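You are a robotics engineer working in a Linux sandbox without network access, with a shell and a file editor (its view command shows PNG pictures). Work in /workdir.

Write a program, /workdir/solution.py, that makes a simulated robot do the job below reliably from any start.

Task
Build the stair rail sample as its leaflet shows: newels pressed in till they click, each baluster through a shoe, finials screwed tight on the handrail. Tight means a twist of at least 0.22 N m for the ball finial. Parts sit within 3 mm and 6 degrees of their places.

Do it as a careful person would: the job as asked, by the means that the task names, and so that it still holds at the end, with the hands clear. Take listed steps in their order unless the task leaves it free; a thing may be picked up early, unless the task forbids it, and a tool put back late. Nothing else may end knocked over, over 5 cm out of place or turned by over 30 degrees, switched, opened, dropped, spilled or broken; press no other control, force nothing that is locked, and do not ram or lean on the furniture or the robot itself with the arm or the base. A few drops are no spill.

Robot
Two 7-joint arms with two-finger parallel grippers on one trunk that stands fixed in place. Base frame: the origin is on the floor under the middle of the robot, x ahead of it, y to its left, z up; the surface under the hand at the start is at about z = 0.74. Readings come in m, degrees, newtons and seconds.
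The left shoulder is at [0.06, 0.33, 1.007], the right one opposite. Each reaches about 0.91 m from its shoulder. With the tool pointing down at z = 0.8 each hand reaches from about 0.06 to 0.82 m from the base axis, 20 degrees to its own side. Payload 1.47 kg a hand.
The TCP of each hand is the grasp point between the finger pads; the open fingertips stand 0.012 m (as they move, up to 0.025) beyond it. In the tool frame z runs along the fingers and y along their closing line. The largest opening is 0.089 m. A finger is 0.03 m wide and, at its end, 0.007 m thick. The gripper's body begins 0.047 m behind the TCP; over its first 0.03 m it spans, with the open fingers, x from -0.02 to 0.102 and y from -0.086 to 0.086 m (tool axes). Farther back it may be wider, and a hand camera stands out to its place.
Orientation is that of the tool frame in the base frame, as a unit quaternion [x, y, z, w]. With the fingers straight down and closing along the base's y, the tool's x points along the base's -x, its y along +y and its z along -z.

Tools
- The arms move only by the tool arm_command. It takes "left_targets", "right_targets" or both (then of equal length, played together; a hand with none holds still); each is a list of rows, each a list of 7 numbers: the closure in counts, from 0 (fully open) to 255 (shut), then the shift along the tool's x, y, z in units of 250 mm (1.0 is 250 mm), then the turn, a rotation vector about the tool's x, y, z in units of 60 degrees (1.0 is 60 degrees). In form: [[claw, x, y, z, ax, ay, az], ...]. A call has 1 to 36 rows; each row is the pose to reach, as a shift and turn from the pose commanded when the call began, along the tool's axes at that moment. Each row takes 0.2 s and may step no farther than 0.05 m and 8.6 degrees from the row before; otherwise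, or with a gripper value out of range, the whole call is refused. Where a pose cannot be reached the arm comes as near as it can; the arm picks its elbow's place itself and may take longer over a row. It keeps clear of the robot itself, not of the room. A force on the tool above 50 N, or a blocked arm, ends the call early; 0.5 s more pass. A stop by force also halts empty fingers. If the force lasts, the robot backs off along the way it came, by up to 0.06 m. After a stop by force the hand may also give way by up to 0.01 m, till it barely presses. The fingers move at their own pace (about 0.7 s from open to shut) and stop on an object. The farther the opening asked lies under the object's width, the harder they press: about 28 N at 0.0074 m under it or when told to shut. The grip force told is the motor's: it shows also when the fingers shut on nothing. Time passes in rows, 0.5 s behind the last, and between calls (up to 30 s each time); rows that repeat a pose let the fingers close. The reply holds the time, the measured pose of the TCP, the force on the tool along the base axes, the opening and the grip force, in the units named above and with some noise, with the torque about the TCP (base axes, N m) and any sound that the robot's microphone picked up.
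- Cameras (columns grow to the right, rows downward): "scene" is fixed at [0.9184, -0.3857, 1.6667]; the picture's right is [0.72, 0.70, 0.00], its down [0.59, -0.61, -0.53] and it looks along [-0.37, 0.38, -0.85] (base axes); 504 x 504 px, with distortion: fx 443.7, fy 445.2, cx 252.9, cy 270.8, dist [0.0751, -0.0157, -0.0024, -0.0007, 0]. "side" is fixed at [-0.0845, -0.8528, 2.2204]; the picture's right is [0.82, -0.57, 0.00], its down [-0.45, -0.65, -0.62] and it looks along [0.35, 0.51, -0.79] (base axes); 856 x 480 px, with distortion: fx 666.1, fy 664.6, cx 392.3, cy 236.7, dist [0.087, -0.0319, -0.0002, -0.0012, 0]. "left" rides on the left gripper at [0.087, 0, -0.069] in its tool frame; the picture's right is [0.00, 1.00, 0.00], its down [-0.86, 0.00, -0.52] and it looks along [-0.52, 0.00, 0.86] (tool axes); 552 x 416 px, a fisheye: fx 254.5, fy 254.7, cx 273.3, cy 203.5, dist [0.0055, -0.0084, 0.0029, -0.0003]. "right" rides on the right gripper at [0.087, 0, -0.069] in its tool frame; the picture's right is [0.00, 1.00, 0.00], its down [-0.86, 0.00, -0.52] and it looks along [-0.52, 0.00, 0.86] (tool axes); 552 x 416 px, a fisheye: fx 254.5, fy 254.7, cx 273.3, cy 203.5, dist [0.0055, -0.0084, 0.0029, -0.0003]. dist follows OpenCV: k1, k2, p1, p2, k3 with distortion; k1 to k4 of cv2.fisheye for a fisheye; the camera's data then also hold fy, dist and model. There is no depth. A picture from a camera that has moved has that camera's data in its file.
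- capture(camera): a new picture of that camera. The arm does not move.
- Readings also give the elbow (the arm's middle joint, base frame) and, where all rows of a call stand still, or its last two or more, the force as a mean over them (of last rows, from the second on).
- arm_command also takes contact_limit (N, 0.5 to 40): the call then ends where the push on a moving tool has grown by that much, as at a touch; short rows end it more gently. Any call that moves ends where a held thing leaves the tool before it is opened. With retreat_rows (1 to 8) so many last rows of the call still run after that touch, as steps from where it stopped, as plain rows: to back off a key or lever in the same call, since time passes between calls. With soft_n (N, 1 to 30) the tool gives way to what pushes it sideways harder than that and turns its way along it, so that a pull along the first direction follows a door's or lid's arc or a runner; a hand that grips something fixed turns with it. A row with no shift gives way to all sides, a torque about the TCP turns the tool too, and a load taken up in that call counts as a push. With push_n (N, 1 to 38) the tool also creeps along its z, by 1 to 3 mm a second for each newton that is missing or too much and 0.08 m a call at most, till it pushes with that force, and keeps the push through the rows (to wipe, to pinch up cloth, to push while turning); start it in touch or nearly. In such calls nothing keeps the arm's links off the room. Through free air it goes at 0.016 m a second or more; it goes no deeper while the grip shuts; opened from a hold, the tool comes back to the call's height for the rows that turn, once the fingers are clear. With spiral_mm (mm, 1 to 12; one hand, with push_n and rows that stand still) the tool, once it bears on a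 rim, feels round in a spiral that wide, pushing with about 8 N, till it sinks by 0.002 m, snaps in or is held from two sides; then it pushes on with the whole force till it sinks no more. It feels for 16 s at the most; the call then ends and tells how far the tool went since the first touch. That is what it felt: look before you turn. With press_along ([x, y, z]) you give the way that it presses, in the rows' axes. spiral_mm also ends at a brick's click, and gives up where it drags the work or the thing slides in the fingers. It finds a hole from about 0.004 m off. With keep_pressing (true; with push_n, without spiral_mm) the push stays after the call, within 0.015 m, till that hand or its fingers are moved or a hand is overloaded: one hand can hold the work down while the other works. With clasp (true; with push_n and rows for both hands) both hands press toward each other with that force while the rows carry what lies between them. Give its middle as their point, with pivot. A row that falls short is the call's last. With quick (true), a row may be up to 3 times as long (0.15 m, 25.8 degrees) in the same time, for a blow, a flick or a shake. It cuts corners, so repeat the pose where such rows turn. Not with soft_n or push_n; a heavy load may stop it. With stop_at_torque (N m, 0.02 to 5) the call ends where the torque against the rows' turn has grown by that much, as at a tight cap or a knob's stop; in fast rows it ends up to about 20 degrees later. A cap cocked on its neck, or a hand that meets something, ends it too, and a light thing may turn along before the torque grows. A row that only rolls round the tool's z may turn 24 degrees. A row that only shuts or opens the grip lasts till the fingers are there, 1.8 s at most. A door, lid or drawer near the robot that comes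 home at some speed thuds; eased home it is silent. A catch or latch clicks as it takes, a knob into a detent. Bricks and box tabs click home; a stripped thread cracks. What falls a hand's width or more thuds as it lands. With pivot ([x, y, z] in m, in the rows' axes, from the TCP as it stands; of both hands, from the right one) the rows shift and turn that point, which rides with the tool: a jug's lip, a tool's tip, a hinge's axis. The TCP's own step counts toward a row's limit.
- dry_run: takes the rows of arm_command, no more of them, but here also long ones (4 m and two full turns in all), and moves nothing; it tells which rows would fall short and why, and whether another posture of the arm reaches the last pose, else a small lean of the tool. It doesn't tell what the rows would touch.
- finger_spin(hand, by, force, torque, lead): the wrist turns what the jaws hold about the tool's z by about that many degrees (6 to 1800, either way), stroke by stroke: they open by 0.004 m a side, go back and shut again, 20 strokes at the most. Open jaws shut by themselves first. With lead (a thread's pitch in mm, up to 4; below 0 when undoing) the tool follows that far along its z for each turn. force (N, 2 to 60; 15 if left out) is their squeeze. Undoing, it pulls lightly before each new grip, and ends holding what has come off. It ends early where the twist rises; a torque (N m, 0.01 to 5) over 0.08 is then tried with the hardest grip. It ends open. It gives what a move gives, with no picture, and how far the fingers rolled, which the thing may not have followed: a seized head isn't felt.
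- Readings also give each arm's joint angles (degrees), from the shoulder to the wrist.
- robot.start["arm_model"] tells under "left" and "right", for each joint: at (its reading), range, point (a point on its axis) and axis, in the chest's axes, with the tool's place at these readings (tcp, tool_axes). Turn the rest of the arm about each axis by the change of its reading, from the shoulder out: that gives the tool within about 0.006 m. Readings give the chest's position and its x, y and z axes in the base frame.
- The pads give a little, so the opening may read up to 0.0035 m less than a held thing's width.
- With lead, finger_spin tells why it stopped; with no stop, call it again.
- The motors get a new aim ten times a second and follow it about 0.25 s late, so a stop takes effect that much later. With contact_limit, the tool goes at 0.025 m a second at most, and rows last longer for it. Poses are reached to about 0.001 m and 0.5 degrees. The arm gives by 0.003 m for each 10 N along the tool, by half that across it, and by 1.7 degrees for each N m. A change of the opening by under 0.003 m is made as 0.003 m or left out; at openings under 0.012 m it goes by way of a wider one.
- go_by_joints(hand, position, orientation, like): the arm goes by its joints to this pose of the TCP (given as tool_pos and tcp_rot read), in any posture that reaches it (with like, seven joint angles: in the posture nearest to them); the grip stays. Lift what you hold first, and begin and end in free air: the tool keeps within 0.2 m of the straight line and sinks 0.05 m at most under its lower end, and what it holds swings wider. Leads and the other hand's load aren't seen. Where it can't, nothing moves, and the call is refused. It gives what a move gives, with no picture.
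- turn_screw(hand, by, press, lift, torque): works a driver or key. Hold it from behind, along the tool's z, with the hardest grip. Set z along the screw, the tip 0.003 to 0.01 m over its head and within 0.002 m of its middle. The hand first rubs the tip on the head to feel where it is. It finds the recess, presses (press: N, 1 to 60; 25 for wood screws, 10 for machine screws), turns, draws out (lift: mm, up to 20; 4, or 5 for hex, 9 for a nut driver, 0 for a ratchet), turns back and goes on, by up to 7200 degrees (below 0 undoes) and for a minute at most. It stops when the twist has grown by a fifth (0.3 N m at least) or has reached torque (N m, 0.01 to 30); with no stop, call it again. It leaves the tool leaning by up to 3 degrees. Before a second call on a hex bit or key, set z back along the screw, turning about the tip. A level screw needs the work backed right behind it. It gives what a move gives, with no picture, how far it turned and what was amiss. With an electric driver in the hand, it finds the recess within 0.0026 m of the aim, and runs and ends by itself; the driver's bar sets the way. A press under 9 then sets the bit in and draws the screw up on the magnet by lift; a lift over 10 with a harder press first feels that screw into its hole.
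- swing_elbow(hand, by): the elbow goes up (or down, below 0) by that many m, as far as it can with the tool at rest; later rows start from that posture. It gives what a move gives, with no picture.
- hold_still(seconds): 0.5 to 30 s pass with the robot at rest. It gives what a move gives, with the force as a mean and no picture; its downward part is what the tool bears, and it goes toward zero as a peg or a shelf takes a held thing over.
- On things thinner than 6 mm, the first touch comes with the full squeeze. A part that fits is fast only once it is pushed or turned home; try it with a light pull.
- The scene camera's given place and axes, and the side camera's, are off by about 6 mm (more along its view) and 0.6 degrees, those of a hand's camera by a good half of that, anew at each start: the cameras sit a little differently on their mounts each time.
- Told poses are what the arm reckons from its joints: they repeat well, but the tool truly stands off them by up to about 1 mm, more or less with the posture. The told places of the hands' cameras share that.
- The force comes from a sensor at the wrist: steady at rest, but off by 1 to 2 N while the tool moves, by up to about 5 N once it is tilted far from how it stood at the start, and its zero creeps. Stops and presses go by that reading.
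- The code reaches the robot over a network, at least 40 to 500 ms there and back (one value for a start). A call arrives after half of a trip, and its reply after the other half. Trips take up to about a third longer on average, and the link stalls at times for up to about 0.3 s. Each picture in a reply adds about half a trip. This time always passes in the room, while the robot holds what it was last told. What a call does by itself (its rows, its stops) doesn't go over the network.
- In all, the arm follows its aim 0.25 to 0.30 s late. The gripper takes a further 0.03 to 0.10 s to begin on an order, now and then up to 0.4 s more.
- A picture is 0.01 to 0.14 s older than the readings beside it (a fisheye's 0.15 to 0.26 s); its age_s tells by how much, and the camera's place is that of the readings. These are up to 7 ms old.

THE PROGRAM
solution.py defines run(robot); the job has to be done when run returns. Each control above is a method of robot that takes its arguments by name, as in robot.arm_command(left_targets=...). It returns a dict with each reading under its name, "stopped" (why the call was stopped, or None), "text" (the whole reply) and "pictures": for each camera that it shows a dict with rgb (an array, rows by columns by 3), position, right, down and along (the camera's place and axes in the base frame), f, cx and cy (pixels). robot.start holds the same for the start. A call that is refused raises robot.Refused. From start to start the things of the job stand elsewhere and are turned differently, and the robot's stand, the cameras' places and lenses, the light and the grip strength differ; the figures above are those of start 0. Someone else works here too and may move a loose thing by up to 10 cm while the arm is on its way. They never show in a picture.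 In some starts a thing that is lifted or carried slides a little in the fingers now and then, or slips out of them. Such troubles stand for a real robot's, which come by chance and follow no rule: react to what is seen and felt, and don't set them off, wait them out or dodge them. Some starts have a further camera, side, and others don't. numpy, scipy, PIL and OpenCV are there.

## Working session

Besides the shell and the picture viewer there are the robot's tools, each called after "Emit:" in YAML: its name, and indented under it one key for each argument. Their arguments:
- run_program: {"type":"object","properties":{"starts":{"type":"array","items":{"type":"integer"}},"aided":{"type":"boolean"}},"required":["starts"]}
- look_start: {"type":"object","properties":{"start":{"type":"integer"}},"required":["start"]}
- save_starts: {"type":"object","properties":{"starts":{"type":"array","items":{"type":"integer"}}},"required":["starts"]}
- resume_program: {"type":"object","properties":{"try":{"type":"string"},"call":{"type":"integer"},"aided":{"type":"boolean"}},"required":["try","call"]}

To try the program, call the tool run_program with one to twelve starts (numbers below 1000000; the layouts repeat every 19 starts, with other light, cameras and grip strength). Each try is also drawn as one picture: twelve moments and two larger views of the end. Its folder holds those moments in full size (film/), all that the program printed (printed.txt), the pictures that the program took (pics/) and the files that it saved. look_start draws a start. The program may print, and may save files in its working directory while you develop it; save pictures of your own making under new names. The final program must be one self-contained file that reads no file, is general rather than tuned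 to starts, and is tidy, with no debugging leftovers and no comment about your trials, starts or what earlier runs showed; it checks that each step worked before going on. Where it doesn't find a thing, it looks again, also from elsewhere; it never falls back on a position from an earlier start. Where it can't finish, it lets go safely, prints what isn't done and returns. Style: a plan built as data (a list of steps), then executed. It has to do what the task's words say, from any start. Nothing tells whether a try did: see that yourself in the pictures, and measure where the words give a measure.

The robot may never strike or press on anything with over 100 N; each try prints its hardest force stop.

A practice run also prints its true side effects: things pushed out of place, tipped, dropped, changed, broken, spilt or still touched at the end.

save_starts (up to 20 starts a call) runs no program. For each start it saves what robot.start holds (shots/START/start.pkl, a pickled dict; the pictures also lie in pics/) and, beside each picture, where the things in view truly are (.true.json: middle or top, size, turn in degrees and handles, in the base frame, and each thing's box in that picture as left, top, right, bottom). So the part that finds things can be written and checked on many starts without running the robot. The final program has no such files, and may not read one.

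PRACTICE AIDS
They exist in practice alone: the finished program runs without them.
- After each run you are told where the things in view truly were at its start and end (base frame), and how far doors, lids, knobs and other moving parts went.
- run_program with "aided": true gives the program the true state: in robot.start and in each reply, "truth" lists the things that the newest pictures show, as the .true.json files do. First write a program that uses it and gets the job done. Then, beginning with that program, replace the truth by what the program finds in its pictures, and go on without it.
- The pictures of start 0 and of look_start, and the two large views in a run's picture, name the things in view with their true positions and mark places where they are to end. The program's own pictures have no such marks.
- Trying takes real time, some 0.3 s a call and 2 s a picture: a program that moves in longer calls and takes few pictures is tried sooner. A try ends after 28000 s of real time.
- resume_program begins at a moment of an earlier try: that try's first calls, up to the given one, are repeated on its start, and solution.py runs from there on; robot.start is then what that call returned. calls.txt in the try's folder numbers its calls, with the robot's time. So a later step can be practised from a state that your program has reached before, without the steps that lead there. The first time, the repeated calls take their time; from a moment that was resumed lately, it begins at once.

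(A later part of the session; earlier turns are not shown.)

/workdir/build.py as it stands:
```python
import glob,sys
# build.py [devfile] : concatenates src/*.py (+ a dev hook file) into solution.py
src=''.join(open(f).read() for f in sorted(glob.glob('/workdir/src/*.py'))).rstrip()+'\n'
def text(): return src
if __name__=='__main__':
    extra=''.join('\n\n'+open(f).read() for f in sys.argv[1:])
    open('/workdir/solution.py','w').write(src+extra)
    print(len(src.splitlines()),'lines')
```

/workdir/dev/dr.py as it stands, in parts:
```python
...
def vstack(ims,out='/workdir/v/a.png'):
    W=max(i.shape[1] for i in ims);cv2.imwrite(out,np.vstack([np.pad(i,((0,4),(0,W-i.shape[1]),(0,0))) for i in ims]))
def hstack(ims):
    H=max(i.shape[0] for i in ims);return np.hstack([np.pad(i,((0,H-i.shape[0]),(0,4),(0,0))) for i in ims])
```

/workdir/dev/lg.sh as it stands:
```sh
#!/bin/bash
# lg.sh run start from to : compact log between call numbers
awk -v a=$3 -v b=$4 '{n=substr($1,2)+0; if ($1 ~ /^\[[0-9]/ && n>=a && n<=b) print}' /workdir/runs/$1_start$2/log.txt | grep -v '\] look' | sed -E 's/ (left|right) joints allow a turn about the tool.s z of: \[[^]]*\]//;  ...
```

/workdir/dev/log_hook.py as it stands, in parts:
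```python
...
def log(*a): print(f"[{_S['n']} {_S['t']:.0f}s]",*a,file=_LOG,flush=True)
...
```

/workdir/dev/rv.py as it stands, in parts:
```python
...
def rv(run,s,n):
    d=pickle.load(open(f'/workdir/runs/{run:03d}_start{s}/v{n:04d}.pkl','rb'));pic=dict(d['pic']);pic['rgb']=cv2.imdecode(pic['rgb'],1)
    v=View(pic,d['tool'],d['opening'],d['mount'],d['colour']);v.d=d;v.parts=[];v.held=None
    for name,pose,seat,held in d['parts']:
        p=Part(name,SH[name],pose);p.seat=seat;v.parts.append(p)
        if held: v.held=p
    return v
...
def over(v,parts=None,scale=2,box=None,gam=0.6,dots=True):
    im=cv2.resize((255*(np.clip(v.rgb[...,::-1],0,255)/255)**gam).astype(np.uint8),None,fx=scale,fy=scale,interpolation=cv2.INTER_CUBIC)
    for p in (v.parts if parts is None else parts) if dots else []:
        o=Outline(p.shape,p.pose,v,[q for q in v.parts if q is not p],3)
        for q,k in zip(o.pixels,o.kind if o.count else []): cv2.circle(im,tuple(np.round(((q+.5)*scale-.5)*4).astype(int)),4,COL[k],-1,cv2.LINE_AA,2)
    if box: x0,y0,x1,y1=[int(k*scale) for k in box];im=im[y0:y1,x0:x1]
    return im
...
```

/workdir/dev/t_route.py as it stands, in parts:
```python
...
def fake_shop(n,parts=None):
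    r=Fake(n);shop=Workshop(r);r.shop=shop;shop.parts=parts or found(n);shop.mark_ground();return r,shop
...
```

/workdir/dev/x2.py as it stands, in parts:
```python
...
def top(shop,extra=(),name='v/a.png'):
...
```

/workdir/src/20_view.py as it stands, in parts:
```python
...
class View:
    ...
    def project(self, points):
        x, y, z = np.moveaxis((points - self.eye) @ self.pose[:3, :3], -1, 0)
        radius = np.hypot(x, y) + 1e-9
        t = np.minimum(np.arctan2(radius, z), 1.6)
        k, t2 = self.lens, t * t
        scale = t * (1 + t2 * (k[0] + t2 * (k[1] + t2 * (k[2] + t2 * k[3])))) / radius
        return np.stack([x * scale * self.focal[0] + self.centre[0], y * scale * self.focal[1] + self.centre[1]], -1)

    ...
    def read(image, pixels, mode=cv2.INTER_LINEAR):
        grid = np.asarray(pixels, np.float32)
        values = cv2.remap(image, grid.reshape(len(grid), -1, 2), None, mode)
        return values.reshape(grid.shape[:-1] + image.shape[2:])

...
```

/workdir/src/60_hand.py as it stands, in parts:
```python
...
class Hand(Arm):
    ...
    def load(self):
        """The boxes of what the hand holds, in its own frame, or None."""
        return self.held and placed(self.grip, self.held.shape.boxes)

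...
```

View /workdir/runs/018_start70/film.png

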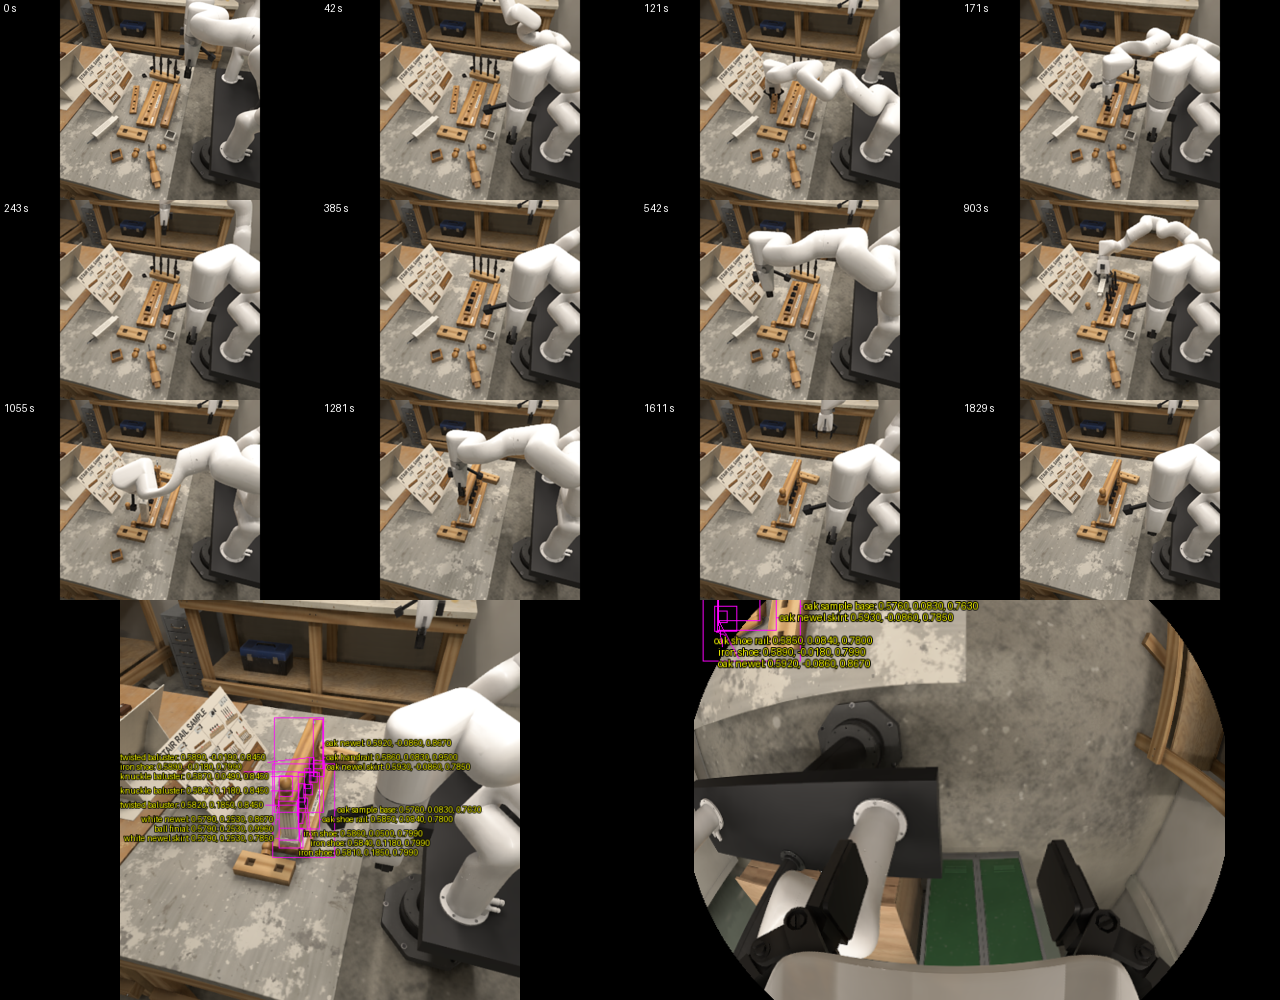

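```bash
cd /workdir; bash dev/lg.sh 018 70 293 304 260; bash dev/lg.sh 018 70 352 352 200; cat dev/rv.py; python3 - <<'E'
import pickle,glob,numpy as np
np.set_printoptions(suppress=True,precision=3)
for f in ['v0355','v0374']:
    for g in sorted(glob.glob('/workdir/runs/018_start70/v03[5-7]*.pkl'))[:3]:
        d=pickle.load(open(g,'rb'));print(g,[(n,p[:3,3],p[:3,2]) for n,p,s,h in d['parts'] if n in('finial','leaflet')])
    break
E
ls runs/018_start70/v03[0-5]*
```

```text
[293 518s] arm l 8r c126 d[-0. 0. -70.] a0.0 p [701.1 242.6 840.1] F [0.3, -0.6, 0.2] M [0.06, 0.06, 0.01] w 0.0444 
[293 518s] #### direct_move finial -170 NONE 0s
[293 518s] #### detour finial -170 finial left lean 48 -40 askew 0 w 35/45 cost 3.1 from [706.01 224.7 756.57] to [710.45 191.42 740. ] 7s
[293 518s] == take left finial
[294 527s] go_ l dJ1 J[-11 36 -3 93 58 64 -121] p [679.7 317.6 859.7] F [0.0, 0.1, -0.3] M [0.01, -0.01, 0.07] w 0.0444 
[295 528s] go_ l dJ1 J[-12 41 -2 93 59 62 -124] p [680. 317.4 820. ] F [0.1, -0.1, -0.1] M [0.06, 0.0, 0.07] w 0.0444 
[297 529s] fit finial moved [3. 0.32 0.02] 0.2deg share 0.66/114 vs truth [139.15 -230.01 0.5 ] yaw 13.6 tilt 88.0/88
[298 530s] arm l 1r c126 d[-0.13 -2.47 0.3 ] a0.2 p [682.2 317.9 819. ] F [0.1, -0.2, -0.4] M [0.05, -0.01, 0.06] w 0.0444 
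[299 534s] arm l 18r c126 d[0. 0. 70.] a0.0 {'contact_limit': 8} p [696. 267.7 772.2] F [0.5, 0.1, 0.2] M [0.08, 0.06, 0.03] w 0.0444 
[300 535s] arm l 1r c255 d[0. 0. 0.] a0.0 p [696.3 268.1 772.5] F [0.2, 0.0, 0.1] M [0.06, 0.01, 0.06] w 0.0332 
[302 536s] fit finial moved [-0.48 0.05 0.2 ] 0.0deg share 0.48/149 vs truth [138.67 -229.96 0.7 ] yaw 13.6 tilt 88.0/88
[303 538s] arm l 3r c255 d[18.77 -0.04 -16.37] a0.0 p [696.4 267.9 797.6] F [0.0, 0.1, -0.6] M [0.04, -0.01, 0.06] w 0.0332 
[303 538s] == put_down left
[304 540s] go_ l dJ19 J[2 43 -2 74 22 76 -101] p [665.5 240.5 857. ] F [1.4, -1.7, -0.3] M [0.23, 0.21, -0.1] w 0.0 STOP stopped (left hand): the held thing left the tool; the commanded pose is now the measured one stopped (left hand): the held thing left the 
[304 540s] TROUBLE in put_down the finial slipped out of the fingers
[304 540s] == clear_hands
[304 540s] == search_for finial
[352 598s] fit leaflet moved [1.98 -0.01 0. ] 0.7deg share 0.57/935 
[352 598s] fit handrail moved [-0.07 -0.13 0. ] 0.0deg share 0.67/946 vs truth [-0.37 -1.23 -0. ] yaw -0.1 tilt 0.0/0
[352 598s] fit newel stand moved [-0.1 0.48 0. ] 0.3deg share 0.79/1034 
[352 598s] fit oak newel moved [0.09 -0.25 0. ] 0.0deg share 0.55/1284 vs truth [1.18 -1.17 0. ] yaw -0.1 tilt 90.0/90
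[352 598s] fit rack moved [-0. 0.06 0. ] 0.0deg share 0.70/887 
[352 598s] fit white newel moved [0.09 -0.04 0. ] 0.1deg share 0.57/2231 vs truth [1.85 -1.63 0. ] yaw -0.6 tilt 90.0/90
[352 598s] fit white skirt moved [0.18 0.01 0. ] 0.1deg share 0.63/801 vs truth [1.1 -0.78 -0. ] yaw -0.3 tilt 0.0/0
[352 598s] fit oak skirt moved [-0.03 -0.09 0. ] 0.0deg share 0.61/811 vs truth [1.37 -0.83 0. ] yaw -0.6 tilt 0.0/0
[352 598s] fit finial moved [-0.61 -1.04 0. ] 0.0deg share 0.00/329 vs truth [138.06 -231.01 0.7 ] yaw 13.5 tilt 88.0/88
[352 598s] fit finial moved [0.06 -0.02 0. ] 0.1deg share 0.71/317 vs truth [1.51 -1.89 0.47] yaw 0.2 tilt 88.0/88
[352 598s] fit twisted baluster moved [0.01 0.25 0. ] 1.5deg share 0.67/473 vs truth [-1.28 -0.71 -0.5 ] yaw 1.9 tilt 0.0/0
[352 598s] fit knuckle baluster moved [-0.1 0.1 0. ] 0.6deg share 0.58/457 vs truth [-0.8 -0.89 -0.5 ] yaw 1.1 tilt 0.0/0
[352 598s] fit knuckle baluster moved [0.08 0.11 0. ] 0.6deg share 0.58/446 vs truth [-1. -0.75 -0.5 ] yaw -0.2 tilt 0.0/0
[352 598s] fit twisted baluster moved [0.03 -0.01 0. ] 0.4deg share 0.57/375 vs truth [-0.72 -0.82 -0.5 ] yaw -0.0 tilt 0.0/0
[352 598s] #### direct_move finial -170 NONE 0s
[352 598s] #### detour finial -170 finial left lean -33 55 askew 0 w 35/45 cost 2.7 from [565.5 452.23 756.57] to [733.96 165.55 740. ] 8s
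# views saved by log_hook
import sys;sys.path.insert(0,'/workdir/dev')
from dr import *
SH={n:x for n,x,_ in KIT}
def rv(run,s,n):
    d=pickle.load(open(f'/workdir/runs/{run:03d}_start{s}/v{n:04d}.pkl','rb'));pic=dict(d['pic']);pic['rgb']=cv2.imdecode(pic['rgb'],1)
    v=View(pic,d['tool'],d['opening'],d['mount'],d['colour']);v.d=d;v.parts=[];v.held=None
    for name,pose,seat,held in d['parts']:
        p=Part(name,SH[name],pose);p.seat=seat;v.parts.append(p)
        if held: v.held=p
    return v
def nums(run,s): return sorted(int(f[-8:-4]) for f in glob.glob(f'/workdir/runs/{run:03d}_start{s}/v0*.pkl')+glob.glob(f'/workdir/runs/{run:03d}_start{s}/v1*.pkl'))
def over(v,parts=None,scale=2,box=None,gam=0.6,dots=True):
    im=cv2.resize((255*(np.clip(v.rgb[...,::-1],0,255)/255)**gam).astype(np.uint8),None,fx=scale,fy=scale,interpolation=cv2.INTER_CUBIC)
    for p in (v.parts if parts is None else parts) if dots else []:
        o=Outline(p.shape,p.pose,v,[q for q in v.parts if q is not p],3)
        for q,k in zip(o.pixels,o.kind if o.count else []): cv2.circle(im,tuple(np.round(((q+.5)*scale-.5)*4).astype(int)),4,COL[k],-1,cv2.LINE_AA,2)
    if box: x0,y0,x1,y1=[int(k*scale) for k in box];im=im[y0:y1,x0:x1]
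    return im
if __name__=='__main__':
    # rv.py scale box|- dots run:start:n ...
    sc=float(sys.argv[1]);box=None if sys.argv[2]=='-' else tuple(map(int,sys.argv[2].split(',')));ims=[]
    for a in sys.argv[4:]:
        v=rv(*map(int,a.split(':')))
        for dots in {'0':[False],'1':[True],'2':[False,True]}[sys.argv[3]]:
            im=np.ascontiguousarray(over(v,None,sc,box,dots=dots));cv2.putText(im,a,(3,14),0,0.5,(0,0,255),1);ims.append(im)
    sheet(ims,max(1,min(len(ims),1900//ims[0].shape[1])))
/workdir/runs/018_start70/v0352.pkl [('leaflet', array([0.816, 0.034, 0.74 ]), array([0., 0., 1.])), ('finial', array([0.709, 0.225, 0.757]), array([-0.268,  0.963,  0.035])), ('finial', array([0.565, 0.452, 0.757]), array([-0.04 ,  0.999,  0.035]))]
/workdir/runs/018_start70/v0357.pkl [('leaflet', array([0.818, 0.035, 0.74 ]), array([0., 0., 1.])), ('finial', array([0.566, 0.452, 0.757]), array([-0.038,  0.999,  0.035])), ('finial', array([0.639, 0.326, 0.757]), array([ 0.191, -0.981,  0.035]))]
/workdir/runs/018_start70/v0362.pkl [('leaflet', array([0.818, 0.035, 0.74 ]), array([0., 0., 1.])), ('finial', array([0.566, 0.452, 0.757]), array([-0.039,  0.999,  0.035])), ('finial', array([0.639, 0.326, 0.757]), array([ 0.191, -0.981,  0.035]))]
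runs/018_start70/v0302.pkl
runs/018_start70/v0308.pkl
runs/018_start70/v0311.pkl
runs/018_start70/v0314.pkl
runs/018_start70/v0317.pkl
runs/018_start70/v0320.pkl
runs/018_start70/v0323.pkl
runs/018_start70/v0326.pkl
runs/018_start70/v0329.pkl
runs/018_start70/v0334.pkl
runs/018_start70/v0337.pkl
runs/018_start70/v0340.pkl
runs/018_start70/v0343.pkl
runs/018_start70/v0346.pkl
runs/018_start70/v0349.pkl
runs/018_start70/v0352.pkl
runs/018_start70/v0357.pkl
```

```bash
cd /workdir; export OMP_NUM_THREADS=1 OPENBLAS_NUM_THREADS=1; python3 build.py >/dev/null; python3 dev/rv.py 1.6 - 1 18:70:357 18:70:362; cat dev/x2.py
```

```text
import sys;sys.path.insert(0,'/workdir/dev')
from t_route import *
def top(shop,extra=(),name='v/a.png'):
    im=np.full((900,1300,3),255,np.uint8);P=lambda p:np.stack([650-p[...,1]*900,950-p[...,0]*900],-1).astype(np.int32)
    for p in shop.parts:
        for T,h in zip(*placed(p.pose,p.shape.boxes)):
            c=carry(T,np.array(list(itertools.product((-1,1),repeat=3)))*h);cv2.polylines(im,[cv2.convexHull(P(c))],True,(0,0,0),1)
        cv2.putText(im,p.name,tuple(P(p.middle).tolist()),0,.4,(0,0,255),1)
    for h in shop.hands: cv2.circle(im,tuple(P(h.chain.shoulder).tolist()),8,(255,0,0),-1)
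    if shop.ground is not None: cv2.polylines(im,[P(shop.ground[:,0])],True,(0,200,0),1)
    return im
if __name__=='__main__':
  ims=[]
  for n,x in ((0,.82),(8,.85)):
    r,shop=fake_shop(n);shop.mark_ground();ims.append(top(shop)[:,500:])
    for p in shop.named('shoe'):
        if p.pose[0,3]<x: continue
        here=Site(p.shape,p.pose,shop.without(p));h=shop.hands[1];R=here.reach(h)
        for key in R:
            tools=here.tools(key);op=0.042
            j,a=h.chain.solve(tools,np.tile(R[key][0],(len(tools),1)),limits=Chain.EASY)
            f,b=hand_gaps(tools,op,here.close);lg=h.link_gaps(j,here.around)
            ok=f>0.0014
            if ok.any(): print(n,key,lean(tools[0]),np.degrees(j[0]).round(),'body',b[ok].max().round(4),'link',lg[ok].max().round(4))
  cv2.imwrite('v/a.png',np.hstack(ims))
```

View /workdir/v/a.png

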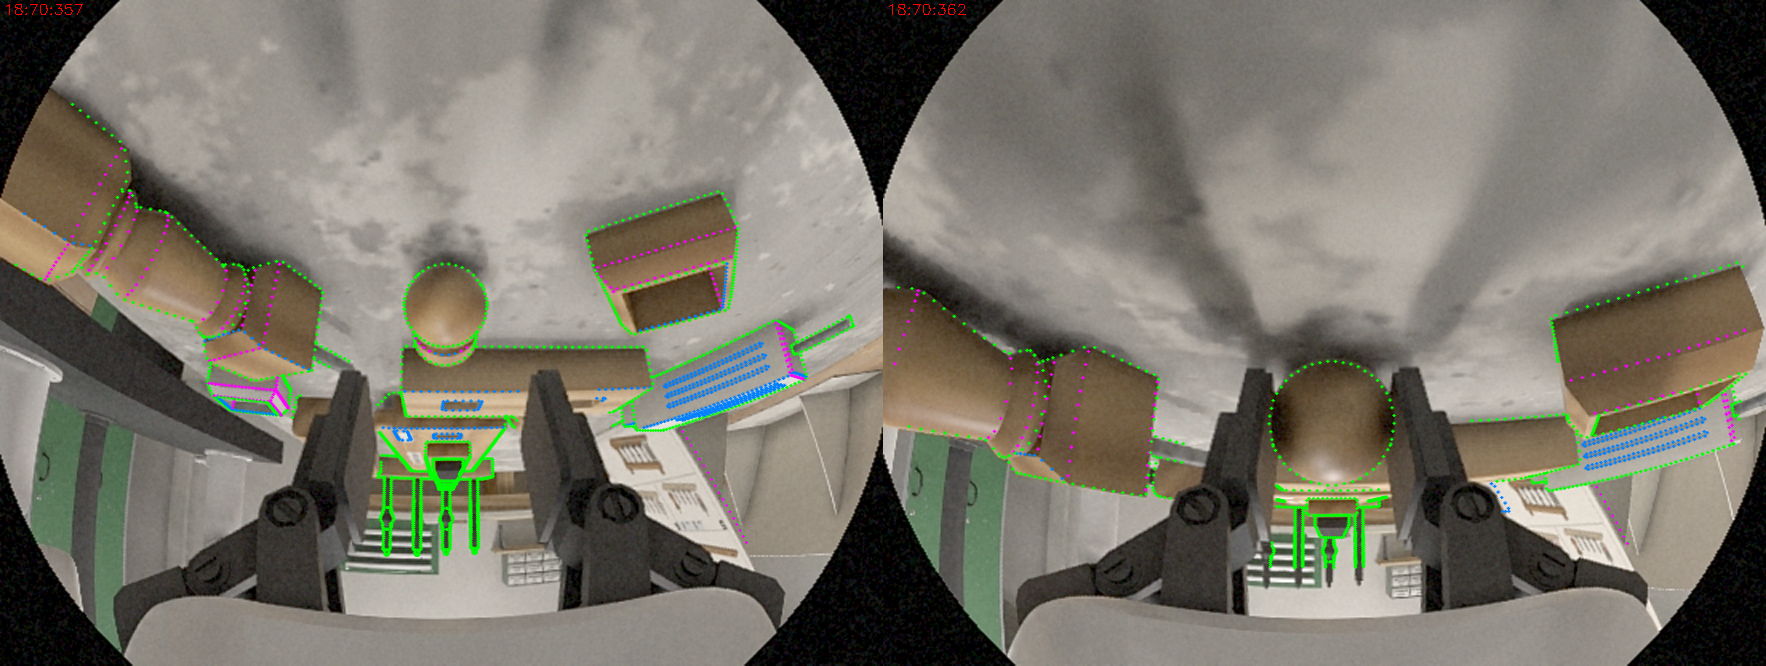

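```bash
cd /workdir; export OMP_NUM_THREADS=1 OPENBLAS_NUM_THREADS=1; cat > /tmp/t4.py <<'E'
import sys;sys.path.insert(0,'/workdir/dev')
from x2 import *
from rv import rv,over,nums
v=rv(18,70,357);parts=v.parts
r,shop=fake_shop(13,parts)
im=top(shop)[100:750,50:750]
ims=[]
fin=[p for p in parts if p.name=='finial'][1]
for n in (308,311,314,317,320,323,326,329):
    w=rv(18,70,n);w.parts=parts;c=w.project(fin.middle)
    if 60<c[0]<490 and 50<c[1]<360:
        ims.append(cv2.resize(over(w,[fin],4,(c[0]-60,c[1]-50,c[0]+60,c[1]+50)),(390,325)))
while len(ims)<6: ims.append(np.zeros((325,390,3),np.uint8))
cv2.imwrite('v/a.png',np.hstack([im,np.vstack([np.hstack(ims[:3]),np.hstack(ims[3:6])])]))
E
python3 /tmp/t4.py
```

```text
(no output)
```

View /workdir/v/a.png

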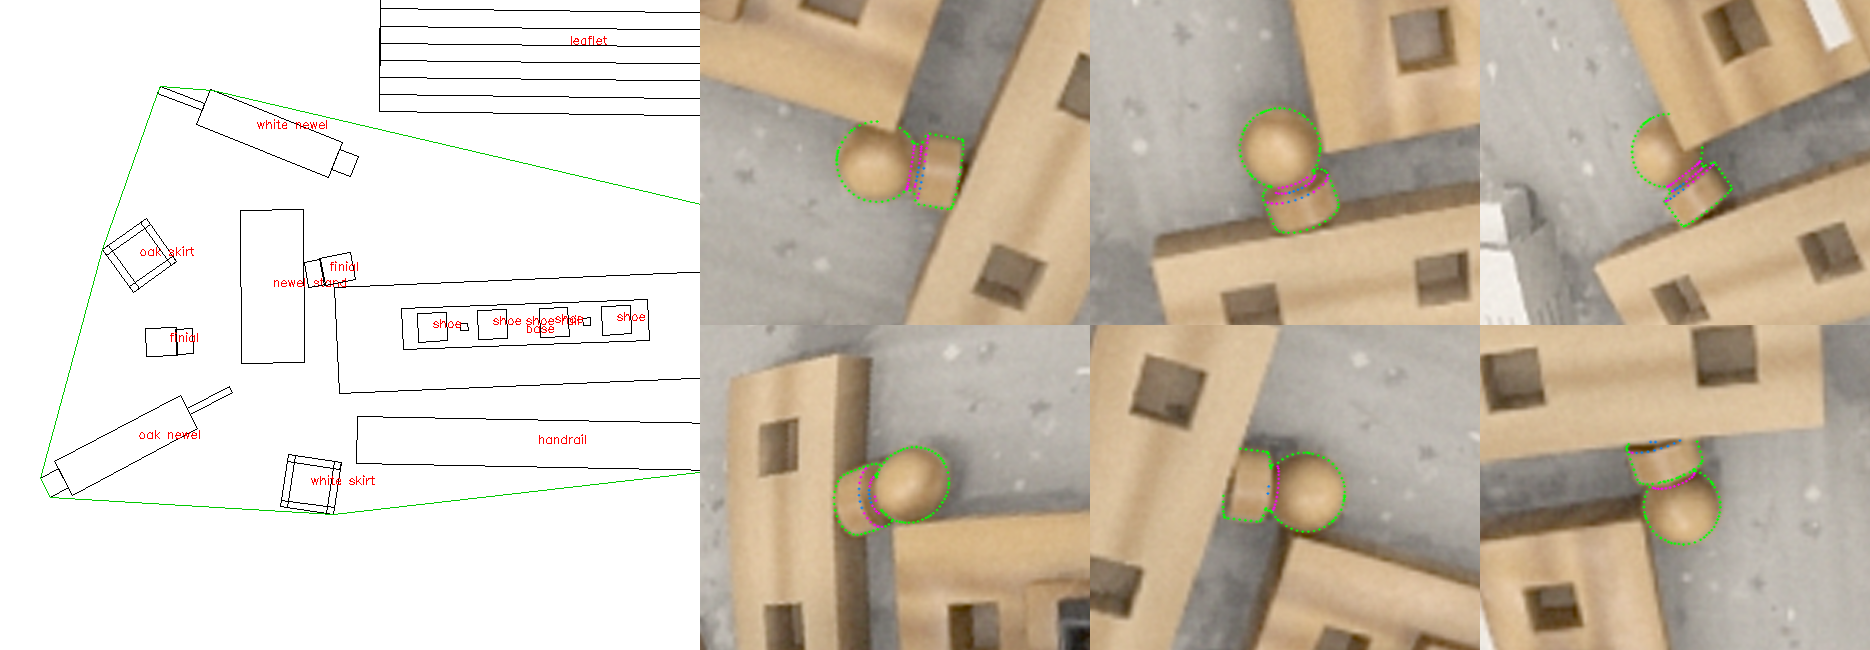

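```bash
cd /workdir; sed -n 138,200p src/10_shapes.py; cat > /tmp/fs2.py <<'E'
import glob,re
for f in sorted(glob.glob('/workdir/runs/01[3568]_start*/log.txt')):
    L=open(f).read().splitlines()
    for i,l in enumerate(L):
        if '== screw' in l:
            j=max(k for k in range(i) if '== lower' in L[k])
            arms=[x for x in L[j:i] if '] arm' in x]
            P=lambda x:[float(a) for a in re.search(r' p \[([^\]]*)\]',x).group(1).split()]
            F=lambda x:eval(re.search(r' F (\[[^\]]*\])',x).group(1))
            fin=[x for x in L[i:i+5] if '] fin' in x]
            if len(arms)>2 or '66' in f or '67' in f: print(f[14:25],[(round(P(a)[2]-P(arms[0])[2]+48,1),round(P(a)[0]-P(arms[0])[0],1),round(P(a)[1]-P(arms[0])[1],1)) for a in arms[1::2]],'end',[round(a-b,1) for a,b in zip(P(fin[-1]),P(arms[0]))])
E
python3 /tmp/fs2.py
```

```text
def newel_shape(material, body, marks=()):
    return Shape([*[(material, rings) for rings in body], (material, squares((0, 24), (22, 24))),
                  (STEEL, turned((180, 4), (233, 4), corners=12))],
                 [(-12, 12, -12, 12, 0, 22), (-21, 21, -21, 21, 22, 180), (-4, 4, -4, 4, 180, 233)],
                 marks, spacing=4, turns=4)


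def flutes():
    face = [np.array([[21, y - 1.4, 62], [21, y + 1.4, 62], [21, y + 1.4, 162], [21, y - 1.4, 162]])
            for y in (-9, 0, 9)]
    return [(carry(turn("z", yaw), outline), carry(turn("z", yaw), (1, 0, 0)), False)
            for yaw in (0, 90, 180, 270) for outline in face]


def skirt_shape(material):
    walls = [(-29.5, 29.5, 21.7, 29.5, 0, 26), (-29.5, 29.5, -29.5, -21.7, 0, 26)]
    walls += [(y0, y1, x0, x1, z0, z1) for x0, x1, y0, y1, z0, z1 in walls]
    return Shape([(material, squares((0, 59), (17.5, 59), (26, 49.5)))], walls,
                 hollow=squares((0, 43.5), (26, 43.5)), turns=4)


def baluster_shape(ornament, radius):
    return Shape([(IRON, squares((0, 12.7), (182, 12.7))), (IRON, turned((182, 4), (189, 4), (193, 2), corners=12)),
                  (IRON, turned(*ornament))],
                 [(-6.4, 6.4, -6.4, 6.4, 0, 182), (-4, 4, -4, 4, 182, 193),
                  (-radius, radius, -radius, radius, ornament[0][0], ornament[-1][0])], spacing=4, turns=4)


BASE = Shape(
    [(WOOD, moulding(210, (50, 0), (50, 32), (-58, 32), (-63, 31), (-67, 27), (-68, 22), (-66, 16), (-50, 0))),
     *[(WOOD, turned((32, 4), (47, 4), x=x, corners=12)) for x in DOWELS]],
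    [(-210, 210, -68, 50, 0, 32), (-72, -64, -4, 4, 32, 47), (64, 72, -4, 4, 32, 47)],
    [*[(oblong(32, 14, x=x), UP, False) for x in BALUSTER_HOLES],
     *[(oblong(32, 25.4, x=x), UP, False) for x in NEWEL_HOLES],
     (oblong(32, 132, 17, y=-41.5), UP, True), (oblong(32, 50, 12, x=-172, y=-42), UP, True)], spacing=5)
SHOE_RAIL = Shape(
    [(WOOD, [oblong(0, 273.4, 45.5), oblong(15.6, 273.4, 45.5)])], [(-137, 137, -23, 23, 0, 16)],
    [mark for z, normal in ((16, UP), (0, DOWNWARD)) for mark in
     [*[(oblong(z, 14, x=x), normal, False) for x in BALUSTER_HOLES],
      *[(circle(z, 4.5, x, corners=8), normal, False) for x in DOWELS]]], spacing=4, turns=2)
HALF_RAIL = [(23, 0), (25.8, 19),
             *[(17.3 + 8.5 * np.cos(t), 31.5 + 8.5 * np.sin(t)) for t in np.radians(range(0, 91, 18))]]
HANDRAIL = Shape(
    [(WOOD, moulding(200, *HALF_RAIL, *[(-y, z) for y, z in HALF_RAIL[::-1]]))],
    [(-200, 200, -26, 26, 0, 40)],
    [*[(circle(40, 5, x, corners=8), UP, False) for x in NEWEL_HOLES],
     *[(circle(0, 8, x), DOWNWARD, False) for x in NEWEL_HOLES + BALUSTER_HOLES]], spacing=5, turns=2)
SHOE = Shape([(IRON, squares((0, 32), (9.5, 32), (22, 21)))], [(-16, 16, -16, 16, 0, 22)], spacing=2, turns=4)
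TWISTED = baluster_shape(((80, 6), (86, 7.6), (146, 7.6), (152, 6)), 8)
KNUCKLE = baluster_shape(((96, 6.5), (101, 9), (107, 8.5), (115, 13), (121, 13), (129, 8.5), (135, 9), (140, 6.5)), 13)
WHITE_NEWEL = newel_shape(WHITE, [squares((22, 42), (178, 42), (180, 39))], flutes())
OAK_NEWEL = newel_shape(WOOD, [
    squares((22, 42), (62, 42), (71, 30)), squares((140, 30), (148, 42), (178, 42), (180, 39)),
    turned((71, 14), (75, 17.5), (81, 14), (93, 18.7), (128, 13.5), (135, 17.5), (140, 14))])
WHITE_SKIRT, OAK_SKIRT = skirt_shape(WHITE), skirt_shape(WOOD)
FINIAL = Shape(
    [(WOOD, turned((0, 15.5), (15.2, 15.5), (17, 10),
                   *[(34.4 + 17.6 * np.sin(t), 17.6 * np.cos(t)) for t in np.radians(range(-54, 90, 17))]))],
    [(-14, 14, -14, 14, 0, 18), (-15.5, 15.5, -15.5, 15.5, 18, 52)],
    [(circle(0, 4.5, corners=8), DOWNWARD, False)], spacing=2.5, turns=24)
BALL = np.array([0, 0, 34.4]) * MM
013_start22 [(11.2, 0.0, -0.3), (12.5, 1.5, -0.3), (7.0, -1.2, -0.6)] end [-0.8, -0.5, -47.1]
013_start26 [(11.0, -0.3, 0.0), (11.9, 0.7, 0.2), (7.0, -1.0, -0.5)] end [-0.2, -0.8, -45.5]
013_start31 [(11.0, -0.2, -0.3), (12.1, 0.7, 0.0), (7.6, -1.0, -0.3)] end [-1.1, -0.3, -45.2]
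013_start33 [(12.6, 0.1, -0.8), (13.4, -0.1, 1.1), (11.8, -0.1, -1.3), (12.8, -0.6, -0.3), (13.2, 1.7, -0.3), (13.3, -1.0, 1.6), (13.2, 1.0, 1.2), (7.7, -1.1, -2.1)] end [-1.1, -2.1, -45.6]
013_start37 [(11.4, -0.6, 0.0), (12.6, 0.6, 0.3), (7.8, -1.5, 0.0)] end [-1.5, -0.4, -45.4]
015_start39 [(11.8, -0.6, -0.3), (12.7, 0.2, -0.3), (8.5, -1.4, -0.4)] end [-1.4, -0.1, -44.6]
015_start44 [(12.1, 0.8, 0.1), (7.9, 1.8, -0.5)] end [2.1, -0.3, -47.3]
015_start45 [(11.3, -0.3, -0.3), (12.8, 1.0, -0.6), (7.9, -1.2, -0.4)] end [-0.4, 0.2, -46.7]
015_start46 [(11.0, 0.2, 0.1), (12.2, 1.2, 0.3), (7.2, -0.5, -0.1)] end [-0.8, -0.1, -45.9]
015_start48 [(11.8, 0.1, -0.5), (13.0, 0.7, 0.0), (8.3, -1.3, -0.4)] end [-1.8, -0.3, -46.6]
015_start49 [(10.9, 0.1, -0.5), (12.8, -0.2, 1.5), (7.2, -0.7, -1.1)] end [-0.6, -1.5, -47.0]
016_start61 [(11.8, -0.4, -1.0), (13.0, 1.0, -0.4), (7.7, -1.4, -1.0)] end [-0.9, -1.1, -46.8]
018_start63 [(12.9, -0.4, -0.7), (11.3, -0.8, -1.0), (11.2, -0.7, 0.4), (12.5, 0.5, -0.5), (7.9, -1.2, -0.4)] end [-1.3, -0.2, -48.4]
018_start64 [(12.0, -0.2, -0.2), (13.0, 1.1, 0.1), (8.1, -1.2, -0.4)] end [-1.5, 0.0, -46.8]
018_start66 [(9.8, 1.2, -0.5)] end [-0.2, 0.2, -38.0]
018_start67 [(10.1, 0.5, 0.3)] end [0.1, 0.4, -45.4]
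018_start67 [(7.8, 0.1, -0.3)] end [-0.3, -0.4, -46.3]
018_start70 [(13.4, -0.1, -0.1), (7.9, 2.4, -0.1)] end [1.9, 0.0, -47.5]
018_start71 [(11.8, -0.5, 0.6), (13.0, 1.2, 0.3), (7.5, -1.9, 0.1)] end [-2.1, 0.1, -45.9]
018_start72 [(12.4, 0.1, -0.1), (12.6, 0.5, -0.8), (8.3, -1.1, -0.8)] end [-0.7, -0.8, -44.9]
```

```bash
cd /workdir; export OMP_NUM_THREADS=1 OPENBLAS_NUM_THREADS=1; for s in 64 62; do grep -B6 "== lower" runs/018_start$s/log.txt | grep "look" | tail -2; done; a=$(grep -B7 "== lower" runs/018_start64/log.txt | grep "look" | tail -2 | head -1 | sed -E 's/^\[([0-9]+).*/\1/'); python3 dev/rv.py 3 130,60,430,300 2 18:66:544 18:64:$a; cat src/30_fit.py
```

```text
[467 958s] look l
[495 1162s] look r
[527 1017s] look r
[550 1219s] look r

# ---------------------------------------------------------------- fitting a drawing to pictures

class Part:
    """A thing in the room. Once built in, it has its place and its seat, its pose on the base.

    It is leaning if it does not lie level, and faint if it was once missed in a picture although it was there.
    """

    def __init__(self, name, shape, pose=None, leaning=False):
        self.name, self.shape, self.pose, self.leaning = name, shape, pose, leaning
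        self.place, self.seat, self.faint = None, None, False

    @property
    def middle(self):
        return carry(self.pose, self.shape.middle)


class Outline:
    """The edges of a thing that a view should show, with what the picture holds across each of them."""
    STEP = 0.5

    def __init__(self, shape, pose, view, others, reach):
        eye = carry(inverse(pose), view.eye)
        facing = np.einsum("nkj,nj->nk", shape.normals, unit(eye - shape.points))
        front = facing > 0.02
        rim = (front[:, 0] != front[:, 1]) & ~shape.mark
        plain = (shape.stuff != IRON) | (np.linalg.norm(eye - shape.points, axis=1) < 0.15)
        inner = (shape.sharp | shape.mark) & (facing.min(1) > 0.15) & plain
        keep = np.flatnonzero(rim | inner)
        points = carry(pose, shape.points[keep])
        pixels = view.project(points)
        gripped = np.abs(carry(inverse(view.tool), points)[:, 1]) < view.opening / 2 + 0.002
        gripped &= shape.stuff[keep] != IRON
        shown = view.shows(pixels[:, None], gripped[:, None])[:, 0] if len(keep) else gripped
        for thing, place in [(shape, pose)] + [(other.shape, other.pose) for other in others]:
            back = inverse(place)
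            shown[shown] = ~thing.hides(carry(back, view.eye), carry(back, points[shown]))
        keep, self.points, self.pixels = keep[shown], points[shown], pixels[shown]
        self.count = len(keep)
        if not self.count:
            return
        upward = shape.normals[keep] @ pose[2, :3]
        self.stuff = shape.stuff[keep]
        stepped = (shape.mark[keep] | (np.abs(upward[:, 0] - upward[:, 1]) > 0.6)) & (self.stuff != IRON)
        self.kind = np.where(rim[keep], SILHOUETTE, np.where(stepped, STEP, CREASE))
        side = np.where(rim[keep], front[keep, 1], upward[:, 1] > upward[:, 0] + 0.01).astype(int)
        self.lit = upward[np.arange(self.count), side] > 0.6
        self.motion = np.stack([view.project(self.points + step) - self.pixels for step in np.eye(3) * 1e-4], -1) / 1e-4
        along, inward = (np.einsum("nij,nj->ni", self.motion, way @ pose[:3, :3].T)
                         for way in (shape.along[keep], shape.into[keep, side]))
        self.weight = np.minimum(np.linalg.norm(along, axis=1) * shape.length[keep] / 3, 1.5)
        along = unit(along)
        self.normal = along[:, ::-1] * [1, -1]
        self.normal *= np.where(np.sum(self.normal * inward, 1) < 0, -1, 1)[:, None]
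        self._read(view, along, reach, gripped[shown])

    def _read(self, view, along, reach, gripped):
        offsets = np.arange(-reach - 2, reach + 2.1, self.STEP)
        line = self.pixels[:, None] + offsets[:, None] * self.normal[:, None]
        tones = sum(view.read(view.tones, line + k * along[:, None]) for k in (-1.2, 0, 1.2)) / 3
        light, warmth = np.moveaxis((tones[:, 5:-3] - tones[:, 3:-5]), -1, 0)
        self.inside, outside = stuff_of(tones[:, 8:]), stuff_of(tones[:, :-8])
        rim = np.select([self.stuff[:, None] == k for k in (WOOD, IRON, WHITE)],
                        [np.maximum(warmth, 0) * 1.3 + np.abs(light) * outside[..., 1] + outside[..., 0]
                         * np.hypot(light, warmth) * self.inside[..., 0],
                         np.maximum(-light, 0) * (1 - self.inside[..., 0]),
                         np.where(self.lit[:, None], np.maximum(light, 0), np.abs(light)) + np.maximum(-warmth, 0)],
                        np.abs(light) + np.maximum(-warmth, 0))
        self.evidence = np.select([self.kind[:, None] == SILHOUETTE, self.kind[:, None] == STEP],
                                  [rim, np.maximum(light, 0)], np.abs(light) * (0.7 + 1.5 * self.inside[..., 1]))
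        self.evidence *= view.shows(line[:, 4:-4], gripped[:, None])

    def slopes(self, pivot):
        """How far each edge moves along its normal, in pixels, for a twist about the pivot."""
        push = np.einsum("ni,nij->nj", self.normal, self.motion)
        return np.c_[push, np.cross(self.points - pivot, push)]


def peaks_of(evidence):
    """Offsets (pixels) and strengths (0 to 1) of the edges found along each line."""
    before, here, after = evidence[:, :-2], evidence[:, 1:-1], evidence[:, 2:]
    top = (here > before) & (here >= after)
    fine = np.where(top, (after - before) / (2 * (2 * here - before - after) + 1e-9), 0)
    offsets = (np.arange(here.shape[1]) - here.shape[1] // 2 + fine) * Outline.STEP
    return offsets, np.where(top, here ** 2 / (here ** 2 + 0.07 ** 2), 0)


def freedom(shifts, turns, axes=np.eye(3)):
    """Columns of twists, one spread long each: shifts (mm) along and turns (degrees) about the axes."""
    spread = np.r_[np.array(shifts) * MM, np.radians(turns)]
    return (np.kron(np.eye(2), axes) * spread)[:, spread > 0]


def on_table(millimetres, degrees, height=0, leaning=False):
    """The freedom of a thing that lies level, or of one that leans on something."""
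    return freedom((millimetres, millimetres, 0.6 * millimetres if leaning else height),
                   (degrees * leaning, degrees * leaning, degrees))


def outlines(shape, pose, views, others, reach):
    found = [Outline(shape, pose, view, others, reach) for view in views]
    return [outline for outline in found if outline.count]


def gathered(seen, name):
    return np.concatenate([getattr(outline, name) for outline in seen])


def evened(weight, slopes):
    """Weights that give every direction of motion the same say, so that a bar's ends count like its sides."""
    normal = slopes.T @ (slopes * weight[:, None])
    normal += 0.02 * np.trace(normal) / len(normal) * np.eye(len(normal))
    return weight * np.sum(slopes @ np.linalg.inv(normal) * slopes, 1)


def fit(shape, start, views, free, others=(), pivot=None, search=True):
    """The pose near start, within the given freedom, whose edges lie on those in the views."""
    pivot = carry(start, shape.middle) if pivot is None else pivot
    amounts, pose = np.zeros(free.shape[1]), start
    for stage, width in enumerate((None, 1.5, 0.8) if search else (1.5, 0.8)):
        seen = outlines(shape, pose, views, others, 5 if width else 24)
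        if not seen:
            break
        slopes = np.concatenate([outline.slopes(pivot) for outline in seen]) @ free
        evidence, weight = gathered(seen, "evidence"), gathered(seen, "weight")
        if width is None:
            amounts = searched(evidence, slopes, evened(weight, slopes))
        else:
            amounts = amounts + settled(evidence, slopes, weight, amounts, width)
        pose = nudged(start, free @ amounts, pivot)
    return pose


def searched(evidence, slopes, weight):
    """The amounts, out of many tried, that bring most edges onto evidence."""
    rng = np.random.default_rng(0)
    rows, weight = np.unique(rng.choice(len(weight), 600, p=weight / weight.sum()), return_counts=True)
    evidence, slopes = evidence[rows], slopes[rows]
    strength = (evidence ** 2 / (evidence ** 2 + 0.1 ** 2)).astype(np.float32)
    best, middle = np.zeros(slopes.shape[1]), evidence.shape[1] // 2
    for scale, count, blur in ((1.0, 2500, 3.0), (0.3, 500, 2.0), (0.1, 300, 1.0)):
        smooth = np.pad(cv2.GaussianBlur(strength, (15, 1), blur), ((0, 0), (1, 1)))
        tries = best + scale * np.r_[[best * 0], rng.normal(size=(count, len(best)))]
        index = np.clip(np.round(tries @ slopes.T / Outline.STEP).astype(int) + middle + 1, 0, smooth.shape[1] - 1)
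        score = smooth[np.arange(len(weight)), index] @ weight / weight.sum() - 0.004 * np.sum(tries ** 2, 1)
        best = tries[score.argmax()]
    return best


def settled(evidence, slopes, weight, amounts, width):
    """The robust least-squares step that draws each edge to the peaks near it."""
    offsets, strength = peaks_of(evidence)
    step = np.zeros(len(amounts))
    for _ in range(8):
        misses = offsets - (slopes @ step)[:, None]
        belief = strength * np.exp(-0.5 * (misses / width) ** 2)
        belief /= belief.sum(1, keepdims=True) + 0.15
        trust = weight / (2 * width ** 2)
        normal = slopes.T @ (slopes * (belief.sum(1) * trust)[:, None]) + np.eye(len(step))
        step += np.linalg.solve(normal, slopes.T @ (np.sum(belief * misses, 1) * trust) - amounts - step)
    return step


def support(shape, pose, views, others=()):
    """The share of a thing's edges that the views bear out, and how many edges they could show."""
    seen = outlines(shape, pose, views, others, 3)
    if not seen:
        return 0.0, 0.0
    offsets, strength = peaks_of(gathered(seen, "evidence"))
    borne = (strength * np.exp(-0.5 * (offsets / 1.1) ** 2)).max(1)
    weight, stuff = gathered(seen, "weight"), gathered(seen, "stuff")
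    wood, iron, _ = gathered(seen, "inside")[:, 6].T
    colour = np.select([stuff == WOOD, stuff == IRON, stuff == WHITE], [wood, iron, 1 - wood - iron], 1 - wood)
    rim = weight * (gathered(seen, "kind") == SILHOUETTE)
    right_colour = min(1.0, colour @ rim / (rim.sum() + 1e-9) / 0.7)
    say = evened(weight, np.concatenate([outline.slopes(pose[:3, 3])[:, :2] for outline in seen]))
    return float(borne @ say / say.sum() * right_colour), float(weight.sum())
```

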